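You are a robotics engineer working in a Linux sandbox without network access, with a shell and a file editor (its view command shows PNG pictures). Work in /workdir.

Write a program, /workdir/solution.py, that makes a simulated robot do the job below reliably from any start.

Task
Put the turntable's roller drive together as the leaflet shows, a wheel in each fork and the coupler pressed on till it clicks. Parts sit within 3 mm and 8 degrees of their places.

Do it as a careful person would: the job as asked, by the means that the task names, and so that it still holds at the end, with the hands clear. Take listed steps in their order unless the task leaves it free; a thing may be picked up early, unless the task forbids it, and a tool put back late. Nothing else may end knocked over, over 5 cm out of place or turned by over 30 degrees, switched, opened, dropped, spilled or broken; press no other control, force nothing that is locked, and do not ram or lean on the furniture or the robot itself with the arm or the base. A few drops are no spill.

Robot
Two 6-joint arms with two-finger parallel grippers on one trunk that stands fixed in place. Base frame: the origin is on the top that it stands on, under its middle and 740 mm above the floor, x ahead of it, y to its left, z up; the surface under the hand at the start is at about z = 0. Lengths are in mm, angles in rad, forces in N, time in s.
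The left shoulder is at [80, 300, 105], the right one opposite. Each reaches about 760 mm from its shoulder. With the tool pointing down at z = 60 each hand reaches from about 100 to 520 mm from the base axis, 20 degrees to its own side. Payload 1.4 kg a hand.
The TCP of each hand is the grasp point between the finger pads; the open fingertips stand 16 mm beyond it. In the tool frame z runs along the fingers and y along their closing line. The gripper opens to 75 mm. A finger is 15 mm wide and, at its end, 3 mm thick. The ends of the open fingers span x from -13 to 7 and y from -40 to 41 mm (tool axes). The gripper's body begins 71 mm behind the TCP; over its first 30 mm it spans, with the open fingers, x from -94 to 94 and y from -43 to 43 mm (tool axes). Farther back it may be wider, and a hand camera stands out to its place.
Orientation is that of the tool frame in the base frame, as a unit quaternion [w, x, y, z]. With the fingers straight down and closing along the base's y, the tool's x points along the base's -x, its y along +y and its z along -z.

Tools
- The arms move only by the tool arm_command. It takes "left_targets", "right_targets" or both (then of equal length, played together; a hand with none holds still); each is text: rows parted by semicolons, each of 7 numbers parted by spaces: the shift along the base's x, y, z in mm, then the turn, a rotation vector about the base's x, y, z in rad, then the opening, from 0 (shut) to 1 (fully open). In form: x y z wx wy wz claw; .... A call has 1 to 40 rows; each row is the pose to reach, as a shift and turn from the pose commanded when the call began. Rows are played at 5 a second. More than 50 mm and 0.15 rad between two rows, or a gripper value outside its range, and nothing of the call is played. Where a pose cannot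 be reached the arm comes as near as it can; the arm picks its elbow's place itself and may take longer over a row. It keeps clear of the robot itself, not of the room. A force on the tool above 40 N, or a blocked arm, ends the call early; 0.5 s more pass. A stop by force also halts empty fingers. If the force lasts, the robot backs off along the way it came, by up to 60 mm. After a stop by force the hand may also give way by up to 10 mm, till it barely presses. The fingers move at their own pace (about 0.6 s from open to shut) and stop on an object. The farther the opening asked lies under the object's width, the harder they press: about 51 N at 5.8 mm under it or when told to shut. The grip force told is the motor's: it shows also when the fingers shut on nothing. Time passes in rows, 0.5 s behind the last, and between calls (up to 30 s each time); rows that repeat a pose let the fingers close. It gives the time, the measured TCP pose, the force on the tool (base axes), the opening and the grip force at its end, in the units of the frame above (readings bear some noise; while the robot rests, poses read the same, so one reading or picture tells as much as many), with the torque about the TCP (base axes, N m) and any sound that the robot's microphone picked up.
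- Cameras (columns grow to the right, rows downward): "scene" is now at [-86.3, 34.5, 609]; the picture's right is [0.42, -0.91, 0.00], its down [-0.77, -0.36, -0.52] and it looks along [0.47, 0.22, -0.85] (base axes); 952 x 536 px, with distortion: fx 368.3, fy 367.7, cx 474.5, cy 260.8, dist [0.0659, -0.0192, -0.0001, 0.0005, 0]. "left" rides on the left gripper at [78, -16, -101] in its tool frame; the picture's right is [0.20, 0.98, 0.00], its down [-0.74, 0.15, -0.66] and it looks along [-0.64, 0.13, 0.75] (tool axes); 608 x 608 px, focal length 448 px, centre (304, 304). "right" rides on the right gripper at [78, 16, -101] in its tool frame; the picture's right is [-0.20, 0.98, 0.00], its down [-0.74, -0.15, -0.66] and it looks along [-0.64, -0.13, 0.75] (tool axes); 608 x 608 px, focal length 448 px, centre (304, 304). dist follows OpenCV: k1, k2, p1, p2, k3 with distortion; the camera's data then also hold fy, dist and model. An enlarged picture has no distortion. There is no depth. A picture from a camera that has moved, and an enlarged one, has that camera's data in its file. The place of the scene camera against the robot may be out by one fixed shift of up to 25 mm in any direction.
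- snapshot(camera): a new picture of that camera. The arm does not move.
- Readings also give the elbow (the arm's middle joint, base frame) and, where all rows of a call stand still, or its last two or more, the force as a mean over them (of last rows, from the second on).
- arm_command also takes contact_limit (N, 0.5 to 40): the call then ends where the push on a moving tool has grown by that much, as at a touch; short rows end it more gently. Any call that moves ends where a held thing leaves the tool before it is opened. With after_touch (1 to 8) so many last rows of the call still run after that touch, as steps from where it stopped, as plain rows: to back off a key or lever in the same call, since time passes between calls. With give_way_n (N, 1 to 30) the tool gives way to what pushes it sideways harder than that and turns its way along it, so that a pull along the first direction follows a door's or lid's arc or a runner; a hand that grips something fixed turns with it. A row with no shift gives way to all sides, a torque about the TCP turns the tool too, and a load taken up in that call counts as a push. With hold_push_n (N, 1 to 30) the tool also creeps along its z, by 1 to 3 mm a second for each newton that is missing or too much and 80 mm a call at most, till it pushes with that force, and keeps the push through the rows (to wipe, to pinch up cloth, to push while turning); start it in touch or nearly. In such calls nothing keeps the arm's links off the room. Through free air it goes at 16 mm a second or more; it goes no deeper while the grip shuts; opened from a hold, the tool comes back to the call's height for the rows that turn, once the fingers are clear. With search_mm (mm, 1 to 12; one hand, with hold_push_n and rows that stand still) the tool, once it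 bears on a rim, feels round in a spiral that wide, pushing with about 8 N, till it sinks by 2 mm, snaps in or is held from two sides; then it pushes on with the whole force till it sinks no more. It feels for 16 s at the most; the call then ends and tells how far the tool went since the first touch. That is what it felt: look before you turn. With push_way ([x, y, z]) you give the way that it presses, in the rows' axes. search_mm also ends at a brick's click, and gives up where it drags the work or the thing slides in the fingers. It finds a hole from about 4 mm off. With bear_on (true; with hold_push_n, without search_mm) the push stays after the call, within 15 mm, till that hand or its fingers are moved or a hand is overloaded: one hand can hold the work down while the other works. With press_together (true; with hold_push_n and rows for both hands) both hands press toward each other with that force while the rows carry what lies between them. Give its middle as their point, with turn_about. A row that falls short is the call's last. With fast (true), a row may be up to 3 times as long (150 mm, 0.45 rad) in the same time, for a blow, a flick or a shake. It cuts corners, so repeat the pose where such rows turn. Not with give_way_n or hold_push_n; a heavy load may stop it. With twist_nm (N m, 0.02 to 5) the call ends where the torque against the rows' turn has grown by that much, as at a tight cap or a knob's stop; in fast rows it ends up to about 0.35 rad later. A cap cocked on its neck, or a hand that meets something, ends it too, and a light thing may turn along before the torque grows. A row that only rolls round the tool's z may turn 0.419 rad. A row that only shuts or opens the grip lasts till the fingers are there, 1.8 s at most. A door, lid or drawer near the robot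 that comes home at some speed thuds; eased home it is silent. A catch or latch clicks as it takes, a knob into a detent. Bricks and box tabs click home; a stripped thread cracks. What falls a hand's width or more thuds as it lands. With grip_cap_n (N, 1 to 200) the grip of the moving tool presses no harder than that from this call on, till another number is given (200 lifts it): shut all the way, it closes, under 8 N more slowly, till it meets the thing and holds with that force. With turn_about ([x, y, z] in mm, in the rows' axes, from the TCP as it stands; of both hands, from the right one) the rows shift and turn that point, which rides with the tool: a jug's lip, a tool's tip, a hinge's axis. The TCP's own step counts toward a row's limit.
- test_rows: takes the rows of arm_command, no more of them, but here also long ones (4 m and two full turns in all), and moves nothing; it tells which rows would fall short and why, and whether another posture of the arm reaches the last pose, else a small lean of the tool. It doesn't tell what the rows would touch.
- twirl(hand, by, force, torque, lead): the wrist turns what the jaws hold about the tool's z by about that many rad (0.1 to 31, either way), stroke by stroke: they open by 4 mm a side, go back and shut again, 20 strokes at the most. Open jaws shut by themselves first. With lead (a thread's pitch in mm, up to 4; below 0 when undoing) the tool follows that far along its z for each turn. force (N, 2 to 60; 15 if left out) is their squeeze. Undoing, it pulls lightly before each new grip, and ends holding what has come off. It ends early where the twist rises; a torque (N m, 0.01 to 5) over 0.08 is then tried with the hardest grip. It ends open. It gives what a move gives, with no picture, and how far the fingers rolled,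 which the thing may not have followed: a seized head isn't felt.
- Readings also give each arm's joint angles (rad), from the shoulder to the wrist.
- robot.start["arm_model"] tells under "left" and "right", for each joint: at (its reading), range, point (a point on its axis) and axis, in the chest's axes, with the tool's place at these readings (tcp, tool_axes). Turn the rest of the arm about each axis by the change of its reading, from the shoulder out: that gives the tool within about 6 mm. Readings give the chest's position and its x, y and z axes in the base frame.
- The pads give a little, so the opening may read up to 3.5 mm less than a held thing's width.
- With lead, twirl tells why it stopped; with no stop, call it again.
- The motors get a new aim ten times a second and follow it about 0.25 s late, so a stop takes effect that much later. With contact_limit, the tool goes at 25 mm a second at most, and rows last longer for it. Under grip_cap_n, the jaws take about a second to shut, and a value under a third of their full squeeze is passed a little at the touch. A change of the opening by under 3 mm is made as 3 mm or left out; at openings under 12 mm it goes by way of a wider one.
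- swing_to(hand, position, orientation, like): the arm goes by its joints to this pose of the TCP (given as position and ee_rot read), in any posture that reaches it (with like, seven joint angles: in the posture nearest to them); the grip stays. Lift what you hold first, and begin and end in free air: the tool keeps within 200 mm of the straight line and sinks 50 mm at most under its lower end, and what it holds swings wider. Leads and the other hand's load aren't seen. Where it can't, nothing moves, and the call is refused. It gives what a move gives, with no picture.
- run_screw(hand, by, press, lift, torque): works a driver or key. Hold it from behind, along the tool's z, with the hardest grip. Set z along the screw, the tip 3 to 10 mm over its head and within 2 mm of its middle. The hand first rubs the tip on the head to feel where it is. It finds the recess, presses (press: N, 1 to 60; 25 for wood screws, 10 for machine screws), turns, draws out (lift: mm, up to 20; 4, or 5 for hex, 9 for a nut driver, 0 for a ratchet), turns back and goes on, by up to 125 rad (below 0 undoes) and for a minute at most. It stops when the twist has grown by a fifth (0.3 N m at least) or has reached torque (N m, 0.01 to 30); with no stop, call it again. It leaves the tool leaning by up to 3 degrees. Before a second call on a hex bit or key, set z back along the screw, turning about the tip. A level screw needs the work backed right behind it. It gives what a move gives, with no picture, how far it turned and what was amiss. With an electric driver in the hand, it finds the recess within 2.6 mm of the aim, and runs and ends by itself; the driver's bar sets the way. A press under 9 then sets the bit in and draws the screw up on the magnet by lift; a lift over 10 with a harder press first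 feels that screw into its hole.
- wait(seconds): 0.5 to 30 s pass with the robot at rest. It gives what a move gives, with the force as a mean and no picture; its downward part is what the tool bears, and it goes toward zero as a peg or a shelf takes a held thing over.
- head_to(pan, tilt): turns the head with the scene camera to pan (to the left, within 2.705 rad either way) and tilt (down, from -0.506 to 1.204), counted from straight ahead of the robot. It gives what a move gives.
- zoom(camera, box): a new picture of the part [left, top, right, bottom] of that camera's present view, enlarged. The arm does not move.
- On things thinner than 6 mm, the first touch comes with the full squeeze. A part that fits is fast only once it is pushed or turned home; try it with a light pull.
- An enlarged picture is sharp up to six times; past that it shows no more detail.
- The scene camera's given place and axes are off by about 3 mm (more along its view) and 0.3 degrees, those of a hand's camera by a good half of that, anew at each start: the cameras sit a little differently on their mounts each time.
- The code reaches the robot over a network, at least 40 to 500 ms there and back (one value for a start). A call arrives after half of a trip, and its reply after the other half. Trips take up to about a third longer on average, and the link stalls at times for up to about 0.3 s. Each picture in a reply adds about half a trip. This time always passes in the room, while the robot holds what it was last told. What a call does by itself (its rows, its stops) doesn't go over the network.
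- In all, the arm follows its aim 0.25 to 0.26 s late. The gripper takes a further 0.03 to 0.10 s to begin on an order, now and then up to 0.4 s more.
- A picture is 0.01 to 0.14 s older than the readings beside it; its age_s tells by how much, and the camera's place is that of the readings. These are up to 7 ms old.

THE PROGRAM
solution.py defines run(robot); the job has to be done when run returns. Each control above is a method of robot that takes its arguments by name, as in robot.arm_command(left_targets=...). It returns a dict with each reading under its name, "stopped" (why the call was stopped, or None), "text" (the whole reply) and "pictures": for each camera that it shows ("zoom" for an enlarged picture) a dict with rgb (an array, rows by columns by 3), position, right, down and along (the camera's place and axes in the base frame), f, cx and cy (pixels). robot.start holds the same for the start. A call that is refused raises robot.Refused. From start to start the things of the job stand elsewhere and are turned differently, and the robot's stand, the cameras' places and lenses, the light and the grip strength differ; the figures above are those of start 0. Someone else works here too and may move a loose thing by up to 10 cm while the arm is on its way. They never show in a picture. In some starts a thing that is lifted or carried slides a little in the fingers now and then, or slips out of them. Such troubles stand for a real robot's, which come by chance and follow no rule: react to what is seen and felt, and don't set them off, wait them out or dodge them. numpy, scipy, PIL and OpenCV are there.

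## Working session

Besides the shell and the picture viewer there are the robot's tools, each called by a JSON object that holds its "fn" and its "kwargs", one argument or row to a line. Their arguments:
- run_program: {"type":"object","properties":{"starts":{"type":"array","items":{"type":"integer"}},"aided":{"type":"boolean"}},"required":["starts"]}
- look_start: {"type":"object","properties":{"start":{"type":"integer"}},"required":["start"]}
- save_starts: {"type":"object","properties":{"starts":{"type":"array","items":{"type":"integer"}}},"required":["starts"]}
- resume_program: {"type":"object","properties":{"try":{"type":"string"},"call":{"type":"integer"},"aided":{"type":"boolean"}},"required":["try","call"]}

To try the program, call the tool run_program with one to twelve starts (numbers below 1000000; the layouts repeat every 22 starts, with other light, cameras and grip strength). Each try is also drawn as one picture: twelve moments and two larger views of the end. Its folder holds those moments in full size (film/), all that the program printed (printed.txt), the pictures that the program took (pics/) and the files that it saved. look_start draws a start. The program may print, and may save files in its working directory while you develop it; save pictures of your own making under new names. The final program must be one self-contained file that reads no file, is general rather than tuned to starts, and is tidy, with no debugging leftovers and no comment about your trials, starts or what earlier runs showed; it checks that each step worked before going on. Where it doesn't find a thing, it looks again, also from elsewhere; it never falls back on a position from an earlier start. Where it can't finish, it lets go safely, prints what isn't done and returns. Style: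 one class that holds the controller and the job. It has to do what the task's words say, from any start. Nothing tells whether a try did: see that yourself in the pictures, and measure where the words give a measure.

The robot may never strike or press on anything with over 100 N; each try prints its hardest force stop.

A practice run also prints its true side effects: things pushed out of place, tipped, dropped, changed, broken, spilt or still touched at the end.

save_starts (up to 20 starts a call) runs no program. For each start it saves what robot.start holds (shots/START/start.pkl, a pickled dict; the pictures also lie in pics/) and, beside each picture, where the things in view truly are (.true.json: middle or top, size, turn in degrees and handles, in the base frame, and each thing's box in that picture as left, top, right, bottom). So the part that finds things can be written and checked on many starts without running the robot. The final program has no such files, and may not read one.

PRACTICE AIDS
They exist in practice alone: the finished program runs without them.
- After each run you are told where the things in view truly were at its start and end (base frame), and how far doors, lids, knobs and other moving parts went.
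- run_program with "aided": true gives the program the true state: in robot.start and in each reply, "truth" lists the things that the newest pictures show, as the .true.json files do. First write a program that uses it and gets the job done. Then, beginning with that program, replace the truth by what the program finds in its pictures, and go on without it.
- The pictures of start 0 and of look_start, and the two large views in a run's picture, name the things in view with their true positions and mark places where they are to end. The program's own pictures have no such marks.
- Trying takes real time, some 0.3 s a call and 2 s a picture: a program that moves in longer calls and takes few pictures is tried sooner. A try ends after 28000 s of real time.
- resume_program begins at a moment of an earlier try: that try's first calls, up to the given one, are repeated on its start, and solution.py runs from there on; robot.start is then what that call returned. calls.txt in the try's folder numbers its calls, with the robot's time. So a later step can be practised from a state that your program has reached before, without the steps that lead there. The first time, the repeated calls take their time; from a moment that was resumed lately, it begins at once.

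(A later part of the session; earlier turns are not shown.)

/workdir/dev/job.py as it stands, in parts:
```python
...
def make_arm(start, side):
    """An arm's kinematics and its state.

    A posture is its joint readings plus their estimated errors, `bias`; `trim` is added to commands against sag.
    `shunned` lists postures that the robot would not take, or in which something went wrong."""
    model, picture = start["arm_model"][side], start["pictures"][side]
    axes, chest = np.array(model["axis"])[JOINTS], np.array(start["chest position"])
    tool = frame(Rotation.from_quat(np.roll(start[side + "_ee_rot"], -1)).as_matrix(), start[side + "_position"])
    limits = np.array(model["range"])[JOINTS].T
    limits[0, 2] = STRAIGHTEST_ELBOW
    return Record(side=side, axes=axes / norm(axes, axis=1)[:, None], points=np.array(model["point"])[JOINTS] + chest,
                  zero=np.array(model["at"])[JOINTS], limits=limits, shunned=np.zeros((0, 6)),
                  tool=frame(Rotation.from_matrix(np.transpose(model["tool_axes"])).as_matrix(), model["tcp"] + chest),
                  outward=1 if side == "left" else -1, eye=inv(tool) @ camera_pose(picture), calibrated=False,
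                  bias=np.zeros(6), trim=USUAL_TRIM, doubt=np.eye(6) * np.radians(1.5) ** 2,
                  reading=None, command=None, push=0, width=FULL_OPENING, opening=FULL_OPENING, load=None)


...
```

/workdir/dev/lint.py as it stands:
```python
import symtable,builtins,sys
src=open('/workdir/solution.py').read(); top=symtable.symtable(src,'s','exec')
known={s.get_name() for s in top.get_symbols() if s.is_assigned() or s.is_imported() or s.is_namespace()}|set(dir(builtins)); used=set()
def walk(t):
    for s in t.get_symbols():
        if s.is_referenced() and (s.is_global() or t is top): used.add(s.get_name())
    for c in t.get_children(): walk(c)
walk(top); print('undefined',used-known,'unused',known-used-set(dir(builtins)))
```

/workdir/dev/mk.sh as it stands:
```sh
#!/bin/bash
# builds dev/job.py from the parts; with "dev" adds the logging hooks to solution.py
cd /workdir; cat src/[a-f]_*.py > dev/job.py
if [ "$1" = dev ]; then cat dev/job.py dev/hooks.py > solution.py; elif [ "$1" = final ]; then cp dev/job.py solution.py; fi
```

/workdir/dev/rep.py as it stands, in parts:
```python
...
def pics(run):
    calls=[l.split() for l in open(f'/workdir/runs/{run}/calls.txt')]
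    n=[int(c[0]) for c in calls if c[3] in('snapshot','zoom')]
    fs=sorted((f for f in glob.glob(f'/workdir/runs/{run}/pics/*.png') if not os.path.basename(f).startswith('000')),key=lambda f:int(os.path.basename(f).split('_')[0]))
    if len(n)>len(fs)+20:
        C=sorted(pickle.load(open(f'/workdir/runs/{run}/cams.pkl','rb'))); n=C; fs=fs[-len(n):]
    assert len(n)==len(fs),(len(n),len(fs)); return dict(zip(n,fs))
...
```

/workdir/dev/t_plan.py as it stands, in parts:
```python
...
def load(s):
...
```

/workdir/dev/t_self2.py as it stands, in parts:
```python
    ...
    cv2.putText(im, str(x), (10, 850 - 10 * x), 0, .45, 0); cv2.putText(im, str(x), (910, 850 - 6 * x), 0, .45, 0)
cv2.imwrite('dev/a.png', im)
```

```bash
cd /workdir && awk -v a=168 -v b=262 '{n=substr($1,2)+0} n>=a && n<=b' runs/053_start6624/log.txt | grep -E "visit|bother|held|TROUBLE|NOT ALL|insert|pick|bias" | cut -c1-190; echo; awk -v a=225 -v b=275 '{n=substr($1,2)+0} n>=a && n<=b' runs/053_start6602/log.txt | grep -E "visit|bother|held|TROUBLE|NOT ALL|insert|pick|follow|grip|REC" | cut -c1-190
```

```text
[169 226s]    bias [ 0.61 -0.06  0.16  1.   -2.54 -0.79] plinth [ 253.87 -209.88   33.97] h-17.8 t[-0.02 -0.01]
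[170 226s]    held [-0.77 -0.12 11.18] [   0.11   -0.   -179.96] skew 0.1
[177 240s]    bias [ 0.61 -0.09  0.16  0.88 -2.53 -0.89] plinth [ 254.75 -209.74   34.1 ] h-17.8 t[0.1  0.05]
[183 243s]    bother left inf
[183 243s]    bother right 7.2
[183 243s] pick right wheel  
[186 257s]    visit right lean 2 q [-0.55  0.18  1.83  1.12  1.54 -1.66]
[190 260s]    visit right lean 1 q [-0.54  0.21  1.8   1.13  1.58 -1.62]
[198 268s]    held [ 0.22 -0.13 10.62] [ 0.   -0.13 -0.02] skew 0.1
[198 268s] insert wheel 2
[199 268s]    NOT ALLOWED 31 36 [ 0.37 -0.32  2.4   1.08  1.57 -0.41]
[199 268s] !! TROUBLE in visit the right arm has no clear posture for its next step
[206 280s]    visit right lean 0 q [-0.52  0.38  1.61  1.14  1.57  0.01]
[215 297s]    visit right lean 0 q [ 0.36 -0.35  2.15  1.35  1.57 -0.41]
[216 297s]    bias [ 0.58 -0.16  0.44  1.12 -2.44 -0.87] plinth [ 258.43 -212.39   34.04] h-17.8 t[-0.07 -0.06]
[217 297s] TROUBLE NOT SEATED wheel 2 guide h2.2
[219 304s]    visit right lean 0 q [-0.   -0.4   2.18  1.35  1.57  0.79]
[220 304s]    bias [ 0.51  0.01  0.21  1.36 -2.47 -0.78] plinth [ 261.47 -215.38   33.72] h-18.3 t[-0.21 -0.07]
[221 304s] TROUBLE NOT SEATED wheel 2 guide h2.4
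[226 304s]    bother left inf
[226 304s]    bother right 22.5
[226 304s] pick right wheel  
[229 318s]    visit right lean 10 q [-0.62  0.37  1.6   1.18  1.4  -0.11]
[233 321s]    visit right lean 10 q [-0.6   0.38  1.59  1.19  1.39 -0.08]
[243 332s]    held [ 0.23 -0.11  9.86] [  -0.43    0.   -179.69] skew 0.7
[243 332s] insert wheel 2
[245 339s]    visit right lean 0 q [ 0.32 -0.34  2.19  1.29  1.57 -0.44]
[246 339s]    bias [ 0.52 -0.3   0.4   1.25 -2.47 -0.62] plinth [ 257.76 -213.39   34.09] h-18.0 t[0.08 0.03]
[247 339s]    held [ 0.14 -0.14 10.02] [  -0.31    0.   -179.7 ] skew 0.6
[249 342s]    bias [ 0.52 -0.26  0.46  1.28 -2.47 -0.62] plinth [ 258.31 -213.78   34.07] h-18.1 t[-0.03 -0.  ]
[250 342s]    held [ 0.17 -0.12 10.  ] [  -0.51    0.   -179.82] skew 0.5
[252 343s]    bias [ 0.52 -0.28  0.46  1.23 -2.45 -0.61] plinth [ 257.76 -214.87   34.03] h-18.2 t[ 0.06 -0.  ]
[253 343s]    held [ 0.1  -0.21 10.04] [   0.05   -0.   -179.23] skew 1.5
[256 348s]    bias [ 0.53 -0.31  0.41  1.22 -2.38 -0.57] plinth [ 257.78 -214.06   33.94] h-18.1 t[ 0.04 -0.06]
[257 348s]    held [ 0.08 -0.18 10.18] [  -1.      0.   -179.51] skew 1.2

[226 324s]    follow r [  83.08 -421.4    58.95] err [-0.58 -2.16 -0.2 ] dq [-2. 11. -8.  0.  5. -4.] F [0.2, -0.1, 0.2] w 47.0
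[226 324s]    visit right lean 21 q [-1.25 -0.01  2.19  1.33  1.61 -0.2 ]
[228 324s]    REC coupler 0.83 [  91. -425.    4.]
[230 332s]    follow r [  91.87 -425.4    60.92] err [ 0.82 -0.29 -0.66] dq [-5. -0. -2. -3. -6.  4.] F [-0.5, 0.4, 1.4] w 47.0
[230 332s]    visit right lean 34 q [-1.    0.19  2.11  1.41  1.74 -0.26]
[232 332s]    REC coupler 0.87 [  91. -426.    7.]
[233 332s]    NOT ALLOWED 30 36 [-1.05 -0.03  2.41  1.01  1.68 -0.34]
[235 338s]    follow r [  90.73 -427.03   57.56] err [ 0.26 -1.39 -0.61] dq [ 5.  4. -2. -4.  5.  3.] F [0.4, 0.0, 0.7] w 47.0
[235 338s]    visit right lean 14 q [-1.34 -0.1   2.22  1.27  1.58  0.04]
[237 338s]    REC coupler 0.59 [  91. -427.    6.]
[238 338s]    NOT ALLOWED 32 36 [-1.34 -0.06  2.41  1.    1.59  0.06]
[240 346s]    follow r [  91.7  -427.55   58.92] err [ 0.75 -1.03  0.06] dq [ 4.  4. -4.  0.  1.  2.] F [0.0, 1.2, 1.5] w 47.0
[240 346s]    visit right lean 19 q [-1.34 -0.01  2.17  1.31  1.58  0.06]
[242 348s]    follow r [  90.94 -426.22   30.28] err [ 0.   -0.83  0.75] dq [-1. -4. -2.  1.  0. -0.] F [-0.3, 0.1, 0.9] w 47.0
[244 349s]    follow r [  90.   -425.87    9.56] err [-0.19 -1.07  1.57] dq [-1. -3. -6.  6.  1. -2.] F [-1.7, -0.6, 5.4] w 47.0
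[251 359s] grip right 0 -> 33.0 45.4
[252 361s]    follow r [  91.36 -425.32   48.82] err [-0.08  0.2  -2.49] dq [ -3.  -2.  10. -13.  -2.   0.] F [-0.6, 1.2, -1.4] w 33.0
[253 361s]    held [ 1.97 -0.   13.03] [  27.16   -7.98 -147.46] skew 21.0
[259 375s]    follow r [  42.18 -643.44   46.  ] err [ 2.16 -1.51 -4.25] dq [  5.  -2.  16. -24.  -2.   7.] F [0.3, 3.7, -0.1] w 33.0
[259 375s]    visit right lean 13 q [-1.61  0.71  1.19  1.46  1.59 -0.04]
[260 376s]    follow r [  41.06 -643.37   18.81] err [ 1.04 -1.44 -1.45] dq [  2.  -6.  11. -17.  -2.   5.] F [0.5, 1.7, 0.4] w 33.0
[261 378s]    follow r [  40.95 -644.     12.45] err [ 0.93 -2.07  5.19] dq [  2. -13.  -5.   3.  -2.   3.] F [0.8, -0.4, 7.5] w 33.0
[263 380s] grip right 44 -> 44.0 0.0
[264 382s]    follow r [  42.46 -643.22   55.96] err [ 1.17  0.98 -5.14] dq [ 2. 10.  8. -6. -2.  2.] F [-0.5, -0.5, -1.7] w 44.0
[266 388s]    follow r [ 225.   -343.67  112.06] err [ 1.27  0.1  -1.44] dq [ -3.  -2.   6. -11.  -4.   5.] F [1.2, -0.6, 0.8] w 44.0
[269 390s]    REC coupler 0.83 [  31. -640.    6.]
[269 390s]    bother left inf
[269 390s]    bother right 0.7
[269 390s] pick right coupler  
[270 392s] grip right 47 -> 47.0 0.1
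[272 400s]    follow r [  31.8  -639.49   56.04] err [ 1.14 -1.89 -1.66] dq [ 3.  4.  1. -9.  0.  5.] F [-0.5, 0.3, -0.4] w 47.0
[272 400s]    visit right lean 2 q [-1.63  0.4   1.56  1.13  1.56 -0.22]
[274 400s]    REC coupler 0.92 [  41. -646.    9.]
```

```bash
cd /workdir && . dev/env && dev/mk.sh final && python dev/lint.py; ls runs | sed 's/.*start//' | sort -n | uniq | awk '$1>=8000' | tr '\n' ' '; diff solution.py dev/final_045.py; awk 'length>120' solution.py | wc -l
```

```text
undefined set() unused {'run'}
327c327
<         if sum(len(mark[1]) for mark in marks) < 10 or norm((pose - guess)[:3, 3]) > 10 * np.max(slack):
---
>         if sum(len(mark[1]) for mark in marks) < 10:
545,552d544
< def camera_room(arm, postures):
<     """How far the robot reckons the hand's camera to be from the upper arm. It refuses less than about 68 mm."""
<     frames = links(arm, postures - arm.bias)
<     camera = (inv(frames[1]) @ frames[-1] @ arm.tool @ arm.eye)[..., :3, 3]
<     upper_arm = arm.points[1] + np.outer(np.linspace(0, 0.15, 4), arm.points[2] - arm.points[1])
<     return norm(camera[..., None, :] - upper_arm, axis=-1).min(-1)
< 
< 
554,558c546,549
<     """Points along the fingers' edges and the ribs at their backs, in the tool's frame."""
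<     sides = [np.linspace(piece[-8:-4], piece[-4:], 4).reshape(-1, 3) for piece in fingers(opening)]
<     ribs = [(np.linspace((-29.3, near, -10.8), (-94, far, -54), 9) + (0, opening / 2, 0)) * (1, side, 1)
<             for near, far in ((0.6, 3.1), (7.25, 24)) for side in (1, -1)]
<     return np.unique(np.vstack(fingers(opening) + sides + ribs).round(2), axis=0)
---
>     """Points along the fingers' edges, in the tool's frame."""
>     corners = np.vstack(fingers(opening))
>     return np.unique(np.vstack([corners] + [piece[-4:] * share + piece[-8:-4] * (1 - share)
>                                             for piece in fingers(opening) for share in (0.33, 0.67)]), axis=0)
735c726
<         margins = 16 if passing else np.interp(tips[:, 2], (-35, -10, 10), (18, 7, 2))
---
>         margins = 16 if passing else np.interp(tips[:, 2], (-30, 10), (12, 2))
751c742
<             cost += 2 * short_above[fine] + (76 - camera_room(arm, low)).clip(0) ** 2 / 5
---
>             cost += 2 * short_above[fine]
804c795
<         around = shift([0, 0, 3, -3, 0, 0], [0, 0, 0, 0, 3, -3], [hover / 2, hover / 4, -2, -2, -2, -2])
---
>         around = shift([0, 0, 2, -2, 0, 0], [0, 0, 0, 0, 2, -2], [hover / 2, hover / 4, -2, -2, -2, -2])
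1056d1046
<             too_high = 0
1058,1059c1048
<                 mark = shift(z=height) @ goal
<                 if miss_of(arm, mark, leeway) < 1 + attempt / 8:
---
>                 if miss_of(arm, shift(z=height) @ goal, leeway) < 1 + attempt / 8:
1061,1064c1050
<                 too_high += (tool_of(arm) - mark)[2, 3] > 3.5
<                 if too_high > 4 or attempt == 9:
<                     raise RuntimeError("the hand does not come to its mark")
<                 self.reach(arm, mark, leeway)
---
>                 self.reach(arm, shift(z=height) @ goal, leeway)
1065a1052,1053
>             else:
>                 raise RuntimeError("the hand does not come to its mark")
1172d1159
<         self.drive(arm, posture_of(arm)[None])          # takes the push off before the fingers open
0
```

{"fn": "run_program", "kwargs": {
  "starts": [8800,8801,8802,8803,8804,8805,8806,8807,8808,8809,8810,8811]
}}

```text
start 8800: the program ran to its end; ended at 378 s after 273 calls; force stops 0; side effects: none; picture: runs/054_start8800/film.png
truly, at the start (base frame, mm): turntable plinth middle [242.0, 268.0, 30.0], turned 91.0 degrees; roller guide middle [229.0, 569.0, 8.0], turned -133.0 degrees; turntable wheel middle [317.0, 15.0, 11.0], turned -171.0 degrees; turntable wheel middle [315.0, 70.0, 11.0], turned 103.0 degrees; turntable wheel middle [104.0, 40.0, 11.0], turned -72.0 degrees; drive coupler middle [-15.0, 126.0, 9.0], turned 73.0 degrees; leaflet middle [514.0, 340.0, 133.0], turned -100.0 degrees; wheel rest middle [182.0, -35.0, 4.0], turned -90.0 degrees
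truly, at the end (base frame, mm): turntable plinth middle [242.0, 268.0, 30.0], turned 91.0 degrees; roller guide middle [259.0, 268.0, 42.0], turned -90.0 degrees; turntable wheel middle [323.0, 269.0, 45.0], turned -180.0 degrees; turntable wheel middle [203.0, 198.0, 45.0], turned 60.0 degrees; turntable wheel middle [202.0, 337.0, 45.0], turned -60.0 degrees; drive coupler middle [242.0, 268.0, 60.0], turned 152.0 degrees; wheel rest middle [182.0, -35.0, 4.0], turned -90.0 degrees; leaflet middle [514.0, 340.0, 133.0], turned -100.0 degrees

start 8801: the program ran to its end; ended at 475 s after 366 calls; force stops 0; side effects: none; picture: runs/054_start8801/film.png
truly, at the start (base frame, mm): turntable plinth middle [323.0, 360.0, 30.0], turned -80.0 degrees; roller guide middle [353.0, 619.0, 8.0], turned 25.0 degrees; turntable wheel middle [308.0, 21.0, 11.0], turned 44.0 degrees; turntable wheel middle [206.0, 163.0, 11.0], turned -41.0 degrees; drive coupler middle [394.0, 78.0, 9.0], turned 179.0 degrees; wheel rest middle [232.0, 15.0, 4.0], turned -90.0 degrees
truly, at the end (base frame, mm): turntable plinth middle [323.0, 360.0, 30.0], turned -80.0 degrees; roller guide middle [339.0, 364.0, 42.0], turned -79.0 degrees; turntable wheel middle [401.0, 376.0, 45.0], turned 11.0 degrees; turntable wheel middle [297.0, 284.0, 45.0], turned -109.0 degrees; turntable wheel middle [270.0, 420.0, 45.0], turned -49.0 degrees; drive coupler middle [323.0, 360.0, 60.0], turned 160.0 degrees; wheel rest middle [232.0, 15.0, 4.0], turned -90.0 degrees; leaflet middle [589.0, 344.0, 133.0], turned -89.0 degrees

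start 8802: the program ran to its end; ended at 395 s after 293 calls; force stops 0; side effects: none; picture: runs/054_start8802/film.png
truly, at the start (base frame, mm): turntable plinth middle [265.0, -218.0, 30.0], turned 73.0 degrees; roller guide middle [221.0, 85.0, 8.0], turned -140.0 degrees; turntable wheel middle [362.0, -496.0, 11.0], turned -20.0 degrees; turntable wheel middle [317.0, -509.0, 11.0], turned 63.0 degrees; turntable wheel middle [94.0, -538.0, 11.0], turned 124.0 degrees; drive coupler middle [95.0, -428.0, 9.0], turned -171.0 degrees; wheel rest middle [232.0, -485.0, 4.0], turned -90.0 degrees; leaflet middle [575.0, -94.0, 133.0], turned -81.0 degrees
truly, at the end (base frame, mm): turntable plinth middle [265.0, -218.0, 30.0], turned 73.0 degrees; roller guide middle [253.0, -229.0, 42.0], turned 132.0 degrees; turntable wheel middle [207.0, -272.0, 45.0], turned 42.0 degrees; turntable wheel middle [247.0, -139.0, 45.0], turned 102.0 degrees; turntable wheel middle [342.0, -243.0, 45.0], turned 162.0 degrees; drive coupler middle [265.0, -218.0, 60.0], turned -108.0 degrees; wheel rest middle [232.0, -485.0, 4.0], turned -90.0 degrees

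start 8803: the program ran to its end; ended at 367 s after 279 calls; force stops 0; side effects: none; picture: runs/054_start8803/film.png
truly, at the start (base frame, mm): turntable plinth middle [315.0, 259.0, 30.0], turned -98.0 degrees; roller guide middle [247.0, 548.0, 8.0], turned 101.0 degrees; turntable wheel middle [88.0, 36.0, 11.0], turned 41.0 degrees; turntable wheel middle [373.0, -129.0, 11.0], turned -4.0 degrees; turntable wheel middle [255.0, 60.0, 11.0], turned -4.0 degrees; drive coupler middle [285.0, -46.0, 9.0], turned -101.0 degrees; leaflet middle [588.0, 300.0, 133.0], turned -90.0 degrees; wheel rest middle [232.0, -85.0, 4.0], turned -90.0 degrees
truly, at the end (base frame, mm): turntable plinth middle [315.0, 259.0, 30.0], turned -98.0 degrees; roller guide middle [309.0, 274.0, 42.0], turned 21.0 degrees; turntable wheel middle [265.0, 196.0, 45.0], turned 51.0 degrees; turntable wheel middle [394.0, 247.0, 45.0], turned -9.0 degrees; turntable wheel middle [287.0, 333.0, 45.0], turned -69.0 degrees; drive coupler middle [315.0, 259.0, 60.0], turned -98.0 degrees; wheel rest middle [232.0, -85.0, 4.0], turned -90.0 degrees; leaflet middle [588.0, 300.0, 133.0], turned -90.0 degrees

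start 8804: the program ran to its end; ended at 482 s after 325 calls; force stops 0; side effects: none; picture: runs/054_start8804/film.png
truly, at the start (base frame, mm): turntable plinth middle [295.0, 224.0, 30.0], turned -91.0 degrees; roller guide middle [124.0, 484.0, 8.0], turned 60.0 degrees; turntable wheel middle [103.0, 102.0, 11.0], turned 63.0 degrees; turntable wheel middle [164.0, 70.0, 11.0], turned 124.0 degrees; turntable wheel middle [435.0, 77.0, 11.0], turned -61.0 degrees; drive coupler middle [434.0, -180.0, 9.0], turned 116.0 degrees; leaflet middle [596.0, 154.0, 133.0], turned -89.0 degrees; wheel rest middle [232.0, -85.0, 4.0], turned -90.0 degrees
truly, at the end (base frame, mm): turntable plinth middle [368.0, 274.0, 30.0], turned -89.0 degrees; roller guide middle [384.0, 274.0, 42.0], turned -90.0 degrees; turntable wheel middle [448.0, 273.0, 45.0], turned -180.0 degrees; turntable wheel middle [327.0, 344.0, 45.0], turned 120.0 degrees; turntable wheel middle [327.0, 205.0, 45.0], turned 60.0 degrees; drive coupler middle [368.0, 274.0, 60.0], turned -89.0 degrees; wheel rest middle [232.0, -85.0, 4.0], turned -90.0 degrees

start 8805: the program ran to its end; ended at 391 s after 309 calls; force stops 0; side effects: none; picture: runs/054_start8805/film.png
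truly, at the start (base frame, mm): turntable plinth middle [278.0, 264.0, 30.0], turned 87.0 degrees; roller guide middle [264.0, 528.0, 8.0], turned -142.0 degrees; turntable wheel middle [281.0, -205.0, 11.0], turned 130.0 degrees; turntable wheel middle [149.0, 54.0, 11.0], turned 37.0 degrees; turntable wheel middle [329.0, 37.0, 11.0], turned 174.0 degrees; drive coupler middle [278.0, 67.0, 9.0], turned -93.0 degrees; leaflet middle [595.0, 199.0, 133.0], turned -91.0 degrees; wheel rest middle [232.0, -85.0, 4.0], turned -90.0 degrees
truly, at the end (base frame, mm): turntable plinth middle [278.0, 264.0, 30.0], turned 87.0 degrees; roller guide middle [295.0, 263.0, 42.0], turned -93.0 degrees; turntable wheel middle [359.0, 260.0, 45.0], turned 177.0 degrees; turntable wheel middle [235.0, 198.0, 45.0], turned 57.0 degrees; turntable wheel middle [242.0, 335.0, 45.0], turned 117.0 degrees; drive coupler middle [278.0, 264.0, 60.0], turned -94.0 degrees; wheel rest middle [232.0, -85.0, 4.0], turned -90.0 degrees

start 8806: the program ran to its end; ended at 457 s after 355 calls; force stops 0; side effects: none; picture: runs/054_start8806/film.png
truly, at the start (base frame, mm): turntable plinth middle [319.0, -170.0, 30.0], turned -47.0 degrees; roller guide middle [200.0, 84.0, 8.0], turned -178.0 degrees; turntable wheel middle [555.0, -363.0, 11.0], turned -101.0 degrees; turntable wheel middle [399.0, -317.0, 11.0], turned -93.0 degrees; drive coupler middle [487.0, -280.0, 9.0], turned -109.0 degrees; wheel rest middle [507.0, -462.0, 4.0], turned -45.0 degrees; leaflet middle [609.0, -65.0, 133.0], turned -43.0 degrees
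truly, at the end (base frame, mm): turntable plinth middle [309.0, -126.0, 30.0], turned -46.0 degrees; roller guide middle [293.0, -122.0, 42.0], turned 75.0 degrees; turntable wheel middle [330.0, -203.0, 45.0], turned -75.0 degrees; turntable wheel middle [366.0, -69.0, 45.0], turned 45.0 degrees; turntable wheel middle [232.0, -105.0, 45.0], turned 165.0 degrees; drive coupler middle [309.0, -126.0, 60.0], turned -46.0 degrees; wheel rest middle [507.0, -462.0, 4.0], turned -45.0 degrees

start 8807: the program ran to its end; ended at 454 s after 315 calls; force stops 0; side effects: none; picture: runs/054_start8807/film.png
truly, at the start (base frame, mm): turntable plinth middle [329.0, 248.0, 30.0], turned -78.0 degrees; roller guide middle [351.0, 542.0, 8.0], turned 4.0 degrees; turntable wheel middle [221.0, 79.0, 11.0], turned 59.0 degrees; turntable wheel middle [292.0, -165.0, 11.0], turned 35.0 degrees; turntable wheel middle [331.0, 82.0, 11.0], turned -20.0 degrees; drive coupler middle [331.0, -38.0, 9.0], turned -6.0 degrees; leaflet middle [600.0, 214.0, 133.0], turned -89.0 degrees; wheel rest middle [232.0, -85.0, 4.0], turned -90.0 degrees
truly, at the end (base frame, mm): turntable plinth middle [327.0, 299.0, 30.0], turned -78.0 degrees; roller guide middle [342.0, 302.0, 42.0], turned -78.0 degrees; turntable wheel middle [272.0, 358.0, 45.0], turned 132.0 degrees; turntable wheel middle [301.0, 222.0, 45.0], turned 72.0 degrees; turntable wheel middle [405.0, 315.0, 45.0], turned 12.0 degrees; drive coupler middle [327.0, 299.0, 60.0], turned 162.0 degrees; wheel rest middle [232.0, -85.0, 4.0], turned -90.0 degrees

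start 8808: the program ran to its end; ended at 439 s after 341 calls; force stops 0; side effects: none; picture: runs/054_start8808/film.png
truly, at the start (base frame, mm): turntable plinth middle [241.0, 236.0, 30.0], turned 177.0 degrees; roller guide middle [201.0, 563.0, 8.0], turned -32.0 degrees; turntable wheel middle [83.0, 94.0, 11.0], turned -25.0 degrees; turntable wheel middle [122.0, -3.0, 11.0], turned 12.0 degrees; turntable wheel middle [330.0, 0.0, 11.0], turned -1.0 degrees; drive coupler middle [-41.0, 96.0, 9.0], turned -141.0 degrees; leaflet middle [551.0, 288.0, 133.0], turned -89.0 degrees; wheel rest middle [182.0, -35.0, 4.0], turned -90.0 degrees
truly, at the end (base frame, mm): turntable plinth middle [241.0, 236.0, 30.0], turned 177.0 degrees; roller guide middle [257.0, 235.0, 42.0], turned -93.0 degrees; turntable wheel middle [203.0, 307.0, 45.0], turned 117.0 degrees; turntable wheel middle [197.0, 169.0, 45.0], turned -123.0 degrees; turntable wheel middle [321.0, 232.0, 45.0], turned -2.0 degrees; drive coupler middle [241.0, 236.0, 60.0], turned 27.0 degrees; wheel rest middle [182.0, -35.0, 4.0], turned -90.0 degrees; leaflet middle [551.0, 288.0, 133.0], turned -89.0 degrees
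Trying again, as the wheel slipped out of the fingers.

start 8809: the program ran to its end; ended at 417 s after 353 calls; force stops 0; side effects: none; picture: runs/054_start8809/film.png
truly, at the start (base frame, mm): turntable plinth middle [332.0, 201.0, 30.0], turned -97.0 degrees; roller guide middle [263.0, 525.0, 8.0], turned 59.0 degrees; turntable wheel middle [80.0, 146.0, 11.0], turned 11.0 degrees; turntable wheel middle [141.0, 8.0, 11.0], turned 12.0 degrees; turntable wheel middle [430.0, -50.0, 11.0], turned 177.0 degrees; drive coupler middle [105.0, 81.0, 9.0], turned -34.0 degrees; leaflet middle [587.0, 248.0, 133.0], turned -86.0 degrees; wheel rest middle [232.0, -85.0, 4.0], turned -90.0 degrees
truly, at the end (base frame, mm): turntable plinth middle [295.0, 119.0, 30.0], turned -99.0 degrees; roller guide middle [312.0, 117.0, 42.0], turned -99.0 degrees; turntable wheel middle [267.0, 195.0, 45.0], turned -69.0 degrees; turntable wheel middle [245.0, 58.0, 45.0], turned -129.0 degrees; turntable wheel middle [375.0, 107.0, 45.0], turned 171.0 degrees; drive coupler middle [295.0, 119.0, 60.0], turned 21.0 degrees; wheel rest middle [232.0, -85.0, 4.0], turned -90.0 degrees; leaflet middle [587.0, 248.0, 133.0], turned -86.0 degrees
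Trying again, as the hand does not come to its mark.

start 8810: the program ran to its end; ended at 460 s after 373 calls; force stops 0; side effects: none; picture: runs/054_start8810/film.png
truly, at the start (base frame, mm): turntable plinth middle [302.0, -223.0, 30.0], turned 140.0 degrees; roller guide middle [183.0, 51.0, 8.0], turned 65.0 degrees; turntable wheel middle [588.0, -367.0, 11.0], turned 175.0 degrees; turntable wheel middle [436.0, -321.0, 11.0], turned 177.0 degrees; turntable wheel middle [417.0, -569.0, 11.0], turned 100.0 degrees; drive coupler middle [648.0, -404.0, 9.0], turned 73.0 degrees; leaflet middle [570.0, -93.0, 133.0], turned -54.0 degrees; wheel rest middle [507.0, -462.0, 4.0], turned -45.0 degrees
truly, at the end (base frame, mm): turntable plinth middle [302.0, -223.0, 30.0], turned 140.0 degrees; roller guide middle [312.0, -209.0, 42.0], turned -39.0 degrees; turntable wheel middle [222.0, -210.0, 45.0], turned 171.0 degrees; turntable wheel middle [352.0, -160.0, 45.0], turned -129.0 degrees; turntable wheel middle [330.0, -297.0, 45.0], turned 111.0 degrees; drive coupler middle [302.0, -223.0, 60.0], turned 80.0 degrees; wheel rest middle [507.0, -462.0, 4.0], turned -45.0 degrees

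start 8811: the program ran to its end; ended at 373 s after 306 calls; force stops 0; side effects: none; picture: runs/054_start8811/film.png
truly, at the start (base frame, mm): turntable plinth middle [296.0, 248.0, 30.0], turned 8.0 degrees; roller guide middle [259.0, 500.0, 8.0], turned -27.0 degrees; turntable wheel middle [457.0, 67.0, 11.0], turned 143.0 degrees; turntable wheel middle [340.0, 67.0, 11.0], turned 175.0 degrees; turntable wheel middle [327.0, -1.0, 11.0], turned -154.0 degrees; drive coupler middle [152.0, 77.0, 9.0], turned -177.0 degrees; leaflet middle [552.0, 380.0, 133.0], turned -94.0 degrees; wheel rest middle [232.0, 15.0, 4.0], turned -90.0 degrees
truly, at the end (base frame, mm): turntable plinth middle [296.0, 248.0, 30.0], turned 8.0 degrees; roller guide middle [312.0, 250.0, 42.0], turned -83.0 degrees; turntable wheel middle [266.0, 174.0, 45.0], turned 67.0 degrees; turntable wheel middle [375.0, 259.0, 45.0], turned -173.0 degrees; turntable wheel middle [247.0, 311.0, 45.0], turned 127.0 degrees; drive coupler middle [296.0, 248.0, 60.0], turned -82.0 degrees; leaflet middle [552.0, 380.0, 133.0], turned -94.0 degrees; wheel rest middle [232.0, 15.0, 4.0], turned -90.0 degrees
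```

```bash
cd /workdir && . dev/env && cat dev/measure.py | head -50; ls runs/054_start8809 runs/054_start8809/film; cat runs/054_start8809/printed.txt
```

```text
import numpy as np
# start: plinth x y yaw | guide x y z yaw | 3 x wheel x y z yaw | coupler x y z yaw   (copied from the replies)
D = """6602 265 -218 73 253 -229 42 134 246 -140 45 104 208 -274 45 44 342 -240 45 164 265 -218 60 -107
6606 319 -170 -47 303 -165 42 73 243 -146 45 163 378 -116 45 43 337 -248 45 103 319 -170 60 -47
6610 302 -223 140 313 -209 42 -40 223 -208 45 170 354 -161 45 -130 330 -297 45 111 302 -223 60 80
6609 332 201 -97 325 216 42 23 284 138 45 53 300 275 45 -67 411 192 45 173 332 201 60 23
6612 341 291 95 357 293 42 -85 294 357 45 125 420 298 45 -175 307 219 45 -115 341 291 60 34
6613 250 308 -91 267 307 42 -90 330 308 45 0 209 238 45 -120 210 377 45 -60 250 308 60 29
6614 353 203 -93 345 217 42 28 432 200 45 178 310 134 45 57 315 274 45 118 353 203 60 26
6615 278 327 -88 269 341 42 34 232 394 45 124 243 255 45 64 358 333 45 4 278 327 60 -88
6616 302 268 -83 295 253 42 157 270 195 45 67 381 278 45 -173 253 333 45 -53 302 268 60 -84
6617 341 122 88 358 122 42 -93 422 119 45 177 305 194 45 117 298 55 45 57 341 122 60 147
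6619 267 170 -90 259 185 42 29 226 102 45 59 347 168 45 -1 229 241 45 119 267 170 60 -90
6620 235 281 -90 227 295 42 30 195 212 45 -121 315 281 45 0 195 351 45 -60 235 281 60 30
6600 242 268 91 259 268 42 -90 323 268 45 180 202 337 45 120 203 198 45 -120 242 268 60 151
6601 323 360 -80 339 363 42 -81 402 374 45 -171 294 286 45 -110 271 422 45 -50 323 360 60 160
6603 315 259 -98 309 274 42 22 267 196 45 52 395 248 45 -8 285 333 45 -68 315 259 60 -98
6604 295 224 -91 312 223 42 -90 376 224 45 -179 255 154 45 -120 255 293 45 -60 295 224 60 149
6605 278 264 87 270 249 42 148 242 334 45 118 236 195 45 58 359 260 45 178 278 264 60 -93
6607 329 248 -78 318 261 42 41 302 173 45 71 276 309 45 -49 407 264 45 11 329 248 60 162
6608 241 236 177 258 235 42 -94 196 170 45 -124 321 231 45 -4 206 308 45 -64 241 236 60 27
6611 296 248 8 313 250 42 -82 266 174 45 68 247 312 45 128 376 259 45 -172 296 248 60 -82
6618 263 278 -106 252 266 42 134 341 257 45 -16 243 355 45 104 206 222 45 -136 263 278 60 133
6621 289 331 92 281 316 42 153 369 334 45 3 246 399 45 -57 252 259 45 63 289 331 60 152
6624 265 -218 73 281 -222 42 -107 247 -139 45 103 206 -272 45 43 341 -241 45 163 265 -218 60 -108
6632 302 -223 140 312 -209 42 -39 223 -209 45 171 353 -161 45 -129 330 -297 45 110 302 -223 60 80"""
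wrap = lambda a, m: (a + m / 2) % m - m / 2
out = []
for l in D.split('\n'):
    v = np.array(l.split(), float); p, g, w, c = v[1:4], v[4:8], v[8:20].reshape(3, 4), v[20:]
    a = np.radians(g[3] + 90 + np.array([0, 120, 240])); forks = p[:2] + 80 * np.c_[np.cos(a), np.sin(a)]
    d = np.linalg.norm(w[:, None, :2] - forks, axis=2); k = d.argmin(1); assert sorted(k) == [0, 1, 2]
    out.append([d.min(1).max(), np.abs(wrap(w[:, 3] - np.degrees(a[k]), 180)).max(), abs(wrap(g[3] - p[2], 30)),
                np.linalg.norm(c[:2] - p[:2]), abs(wrap(c[3] - p[2], 30))])
print(len(out), 'worst: wheel off fork mm, wheel deg, guide deg, coupler mm, coupler deg', np.max(out, 0).round(1))
runs/054_start8809:
calls.txt
film
film.png
pics
printed.txt
solution.py

runs/054_start8809/film:
00_0s.png
01_21s.png
02_35s.png
03_57s.png
04_84s.png
05_105s.png
06_147s.png
07_180s.png
08_223s.png
09_280s.png
10_346s.png
11_417s.png
Trying again, as the hand does not come to its mark.
```

View /workdir/runs/054_start8809/film.png

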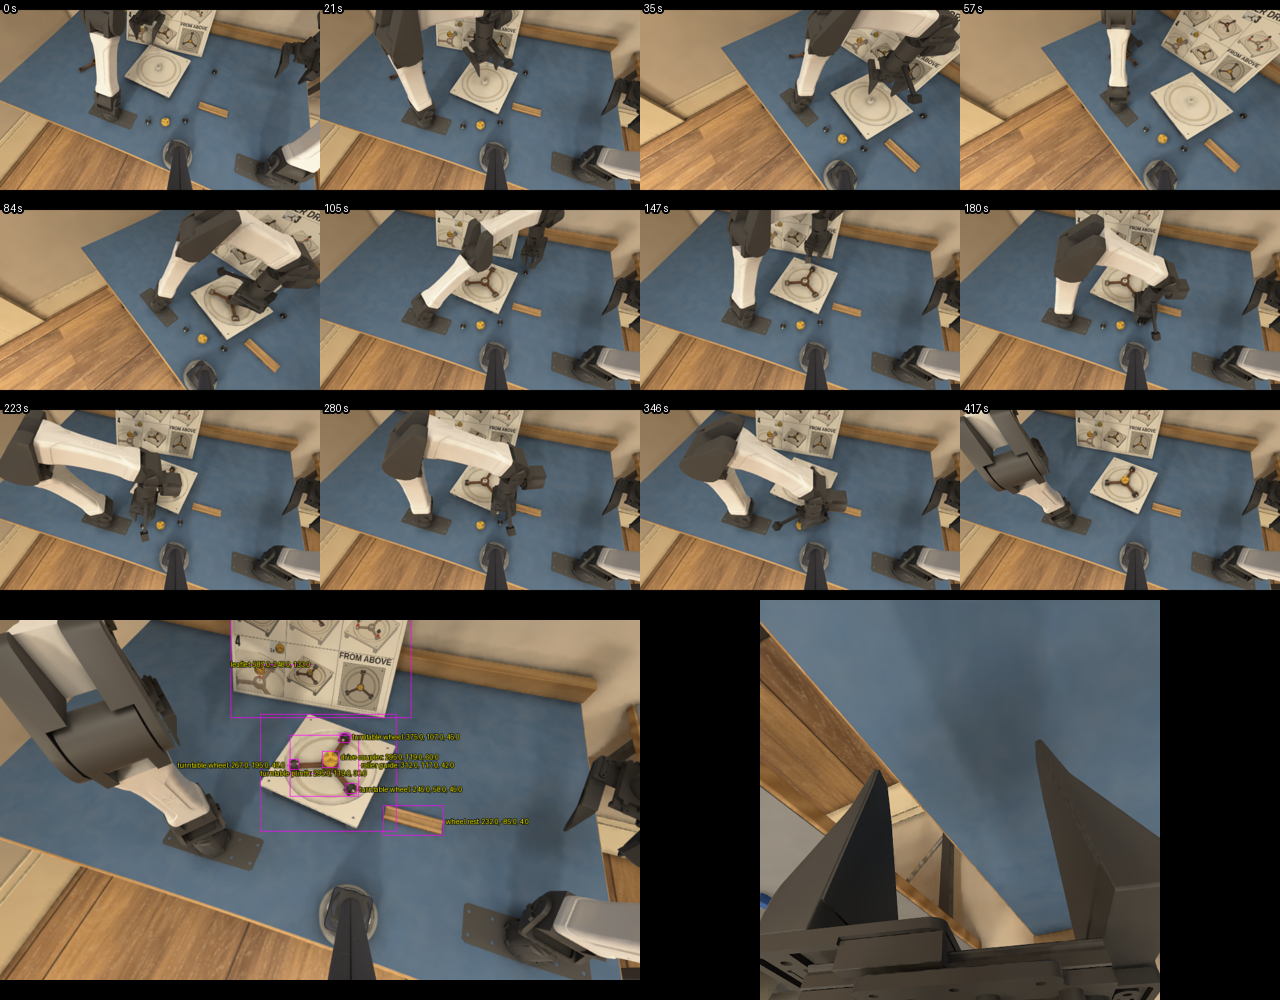

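```bash
cd /workdir && . dev/env && awk '{printf "%s:%s:%s ", $1,$2,substr($4,1,4)} END{print ""}' runs/054_start8809/calls.txt | fold -w 230 | sed -n 1,30p
```

```text
1:1.0:swin 2:1.1:test 3:4.0:arm_ 4:5.0:swin 5:5.1:test 6:8.2:arm_ 7:9.3:head 8:9.4:snap 9:12.3:test 10:17.6:arm_ 11:17.7:snap 12:17.8:zoom 13:17.9:snap 14:18.6:test 15:20.3:arm_ 16:21.4:head 17:21.4:snap 18:22.0:zoom 19:23.3:zoom 
20:24.3:zoom 21:25.3:zoom 22:28.4:head 23:28.5:snap 24:29.0:zoom 25:30.5:zoom 26:31.8:zoom 27:35.2:head 28:35.3:snap 29:35.8:zoom 30:37.3:zoom 31:38.5:zoom 32:39.8:zoom 33:41.7:test 34:47.1:arm_ 35:47.1:snap 36:47.5:zoom 37:49.9:a
rm_ 38:50.7:test 39:52.1:arm_ 40:52.1:snap 41:52.5:zoom 42:54.0:test 43:54.8:arm_ 44:54.8:zoom 45:56.1:arm_ 46:56.1:zoom 47:57.1:arm_ 48:57.2:test 49:60.5:arm_ 50:60.6:zoom 51:62.2:arm_ 52:63.6:arm_ 53:63.6:zoom 54:64.2:test 55:72
.7:arm_ 56:76.5:arm_ 57:76.5:snap 58:76.7:zoom 59:77.7:arm_ 60:77.8:snap 61:77.9:zoom 62:79.0:arm_ 63:79.0:snap 64:79.2:zoom 65:79.3:test 66:84.1:arm_ 67:84.1:test 68:89.7:arm_ 69:90.8:arm_ 70:92.2:arm_ 71:92.2:snap 72:92.4:zoom 7
3:94.0:head 74:94.0:snap 75:94.5:zoom 76:95.2:zoom 77:95.8:zoom 78:96.3:zoom 79:98.4:arm_ 80:99.3:test 81:104.6:arm_ 82:104.7:snap 83:105.0:zoom 84:106.0:test 85:106.8:arm_ 86:106.8:zoom 87:108.1:arm_ 88:108.1:zoom 89:109.2:arm_ 9
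0:109.2:test 91:112.5:arm_ 92:112.6:zoom 93:114.2:arm_ 94:115.6:arm_ 95:115.6:zoom 96:116.2:test 97:120.4:arm_ 98:120.4:snap 99:120.5:zoom 100:121.9:arm_ 101:121.9:test 102:125.5:arm_ 103:125.5:snap 104:125.6:zoom 105:126.6:arm_ 1
06:126.6:test 107:130.0:arm_ 108:130.0:snap 109:130.1:zoom 110:130.4:test 111:133.5:arm_ 112:133.6:snap 113:133.7:zoom 114:134.0:test 115:138.7:arm_ 116:138.8:test 117:143.1:arm_ 118:144.3:arm_ 119:145.7:arm_ 120:145.8:snap 121:14
6.0:zoom 122:147.1:head 123:147.2:snap 124:147.7:zoom 125:148.3:zoom 126:149.0:zoom 127:149.5:zoom 128:151.3:arm_ 129:152.1:test 130:157.7:arm_ 131:157.7:snap 132:158.1:zoom 133:159.0:test 134:160.3:arm_ 135:160.4:snap 136:160.8:z
oom 137:161.8:test 138:162.6:arm_ 139:162.7:zoom 140:163.9:arm_ 141:163.9:zoom 142:164.9:arm_ 143:165.0:test 144:169.6:arm_ 145:169.6:zoom 146:170.4:arm_ 147:170.5:test 148:174.4:arm_ 149:174.5:zoom 150:175.3:arm_ 151:175.3:test 1
52:179.5:arm_ 153:179.6:zoom 154:180.4:arm_ 155:180.4:test 156:184.6:arm_ 157:184.6:zoom 158:185.4:arm_ 159:185.5:test 160:189.8:arm_ 161:189.9:zoom 162:190.7:arm_ 163:190.8:test 164:195.1:arm_ 165:195.2:zoom 166:196.0:arm_ 167:19
6.0:test 168:200.4:arm_ 169:200.4:zoom 170:201.3:arm_ 171:201.3:test 172:205.9:arm_ 173:205.9:zoom 174:206.7:arm_ 175:206.8:test 176:211.3:arm_ 177:211.4:zoom 178:213.0:arm_ 179:213.1:snap 180:213.5:zoom 181:214.0:zoom 182:214.8:z
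oom 183:216.9:arm_ 184:217.8:test 185:222.4:arm_ 186:222.4:snap 187:222.8:zoom 188:223.9:test 189:224.7:arm_ 190:224.7:zoom 191:226.0:arm_ 192:226.0:zoom 193:227.0:arm_ 194:227.1:zoom 195:227.2:test 196:230.6:arm_ 197:230.6:zoom 1
98:232.2:arm_ 199:233.6:arm_ 200:233.6:zoom 201:234.1:test 202:242.1:arm_ 203:242.1:snap 204:242.2:zoom 205:243.6:arm_ 206:243.6:snap 207:243.8:zoom 208:244.7:arm_ 209:244.7:snap 210:244.9:zoom 211:245.1:test 212:248.2:arm_ 213:24
8.3:snap 214:248.4:zoom 215:248.6:test 216:251.8:arm_ 217:251.8:snap 218:252.0:zoom 219:252.2:test 220:256.9:arm_ 221:257.0:test 222:261.4:arm_ 223:262.5:arm_ 224:263.9:arm_ 225:263.9:snap 226:264.1:zoom 227:265.3:head 228:265.3:s
nap 229:265.9:zoom 230:266.5:zoom 231:267.0:zoom 232:267.5:zoom 233:269.3:arm_ 234:270.1:test 235:278.7:arm_ 236:279.7:arm_ 237:279.7:snap 238:280.1:zoom 239:281.0:test 240:282.4:arm_ 241:282.4:snap 242:282.8:zoom 243:283.9:test 2
44:285.0:arm_ 245:285.1:zoom 246:286.3:arm_ 247:286.3:zoom 248:287.4:arm_ 249:287.4:test 250:290.8:arm_ 251:290.8:zoom 252:292.4:arm_ 253:293.8:arm_ 254:293.8:zoom 255:294.2:test 256:302.8:arm_ 257:304.3:arm_ 258:304.3:snap 259:30
4.4:zoom 260:305.6:arm_ 261:305.6:snap 262:305.8:zoom 263:306.8:arm_ 264:306.8:test 265:310.0:arm_ 266:310.0:snap 267:310.1:zoom 268:310.4:test 269:313.3:arm_ 270:313.4:snap 271:313.5:zoom 272:313.7:test 273:318.7:arm_ 274:318.8:t
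est 275:323.5:arm_ 276:324.6:arm_ 277:326.0:arm_ 278:326.1:snap 279:326.2:zoom 280:327.4:head 281:327.4:snap 282:327.9:zoom 283:329.9:arm_ 284:330.6:test 285:337.2:arm_ 286:337.2:snap 287:337.6:zoom 288:341.2:test 289:342.0:arm_ 2
90:342.0:zoom 291:343.3:arm_ 292:343.4:zoom 293:344.4:arm_ 294:344.4:zoom 295:345.9:arm_ 296:347.2:arm_ 297:347.3:zoom 298:347.7:test 299:351.5:arm_ 300:351.5:snap 301:351.6:zoom 302:352.9:arm_ 303:353.0:snap 304:353.1:zoom 305:35
4.2:arm_ 306:354.2:test 307:357.4:arm_ 308:357.4:snap 309:357.5:zoom 310:357.7:test 311:360.8:arm_ 312:360.9:snap 313:361.0:zoom 314:361.1:test 315:364.5:arm_ 316:364.6:snap 317:364.7:zoom 318:364.8:test 319:368.0:arm_ 320:368.0:s
nap 321:368.2:zoom 322:368.3:test 323:373.1:arm_ 324:373.1:test 325:376.9:arm_ 326:377.8:arm_ 327:378.8:arm_ 328:379.7:arm_ 329:380.7:arm_ 330:381.6:arm_ 331:382.6:arm_ 332:383.6:arm_ 333:384.5:arm_ 334:385.5:arm_ 335:388.0:arm_ 3
36:389.2:arm_ 337:390.5:arm_ 338:390.8:test 339:392.8:arm_ 340:392.9:snap 341:393.0:zoom 342:393.5:test 343:398.9:arm_ 344:398.9:snap 345:399.1:zoom 346:399.6:test 347:405.0:arm_ 348:405.0:snap 349:405.2:zoom 350:405.7:test 351:41
3.4:arm_ 352:413.7:test 353:416.7:arm_ 
```

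```bash
cd /workdir && . dev/env && python - <<'E'
from rep import *
P=pics('054_start8809')
cs=[c for c in P if 131<=c<=197]
ims=[]
for c in cs:
    im=cv2.resize(cv2.imread(P[c]),(300,300),interpolation=cv2.INTER_AREA); im=np.uint8(np.clip((im/255.)**.7*290,0,255)); cv2.putText(im,str(c),(5,18),0,.6,(0,255,255),2); ims.append(im)
    j=json.load(open(P[c][:-4]+'.json')); print(c,np.round(j['position'],1),np.round(j['along'],3))
while len(ims)%6: ims.append(ims[0]*0)
cv2.imwrite('dev/a.png',np.vstack([np.hstack(ims[i:i+6]) for i in range(0,len(ims),6)]))
E
```

```text
131 [ 61.  -25.6 181.5] [ 0.59  0.21 -0.78]
132 [ 60.8 -26.  180.3] [ 0.59  0.21 -0.78]
135 [ 68.1 -46.5 177.4] [ 0.56  0.35 -0.75]
136 [ 68.1 -46.6 177.4] [ 0.56  0.35 -0.75]
139 [ 69.1 -45.5 175.7] [ 0.56  0.36 -0.74]
141 [ 69.7 -47.  149.8] [ 0.56  0.35 -0.75]
145 [ 66.3 -45.  130.7] [ 0.55  0.35 -0.76]
149 [ 67.  -45.5 130.1] [ 0.55  0.36 -0.76]
153 [ 67.1 -45.3 129.8] [ 0.55  0.36 -0.76]
157 [ 66.9 -46.2 129. ] [ 0.55  0.36 -0.75]
161 [ 67.8 -46.2 129.1] [ 0.54  0.37 -0.76]
165 [ 67.5 -45.8 128.7] [ 0.54  0.37 -0.76]
169 [ 68.2 -45.8 128.9] [ 0.54  0.37 -0.76]
173 [ 67.6 -44.7 128.4] [ 0.54  0.37 -0.76]
177 [ 67.5 -44.5 128.3] [ 0.54  0.37 -0.76]
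179 [ 66.8 -43.1 178.8] [ 0.54  0.36 -0.76]
180 [ 66.7 -43.2 178.7] [ 0.54  0.36 -0.76]
181 [ 66.7 -43.2 178.7] [ 0.54  0.36 -0.76]
182 [ 66.7 -43.2 178.8] [ 0.54  0.36 -0.76]
186 [  6.1  96.8 176.8] [ 0.56  0.35 -0.75]
187 [  6.4  97.1 176.8] [ 0.56  0.35 -0.75]
190 [  7.7  94.5 176.2] [ 0.57  0.34 -0.75]
192 [  7.   93.9 148. ] [ 0.57  0.34 -0.75]
194 [  6.   95.1 123.8] [ 0.57  0.34 -0.74]
197 [  4.9  93.9 125.5] [ 0.57  0.34 -0.75]
```

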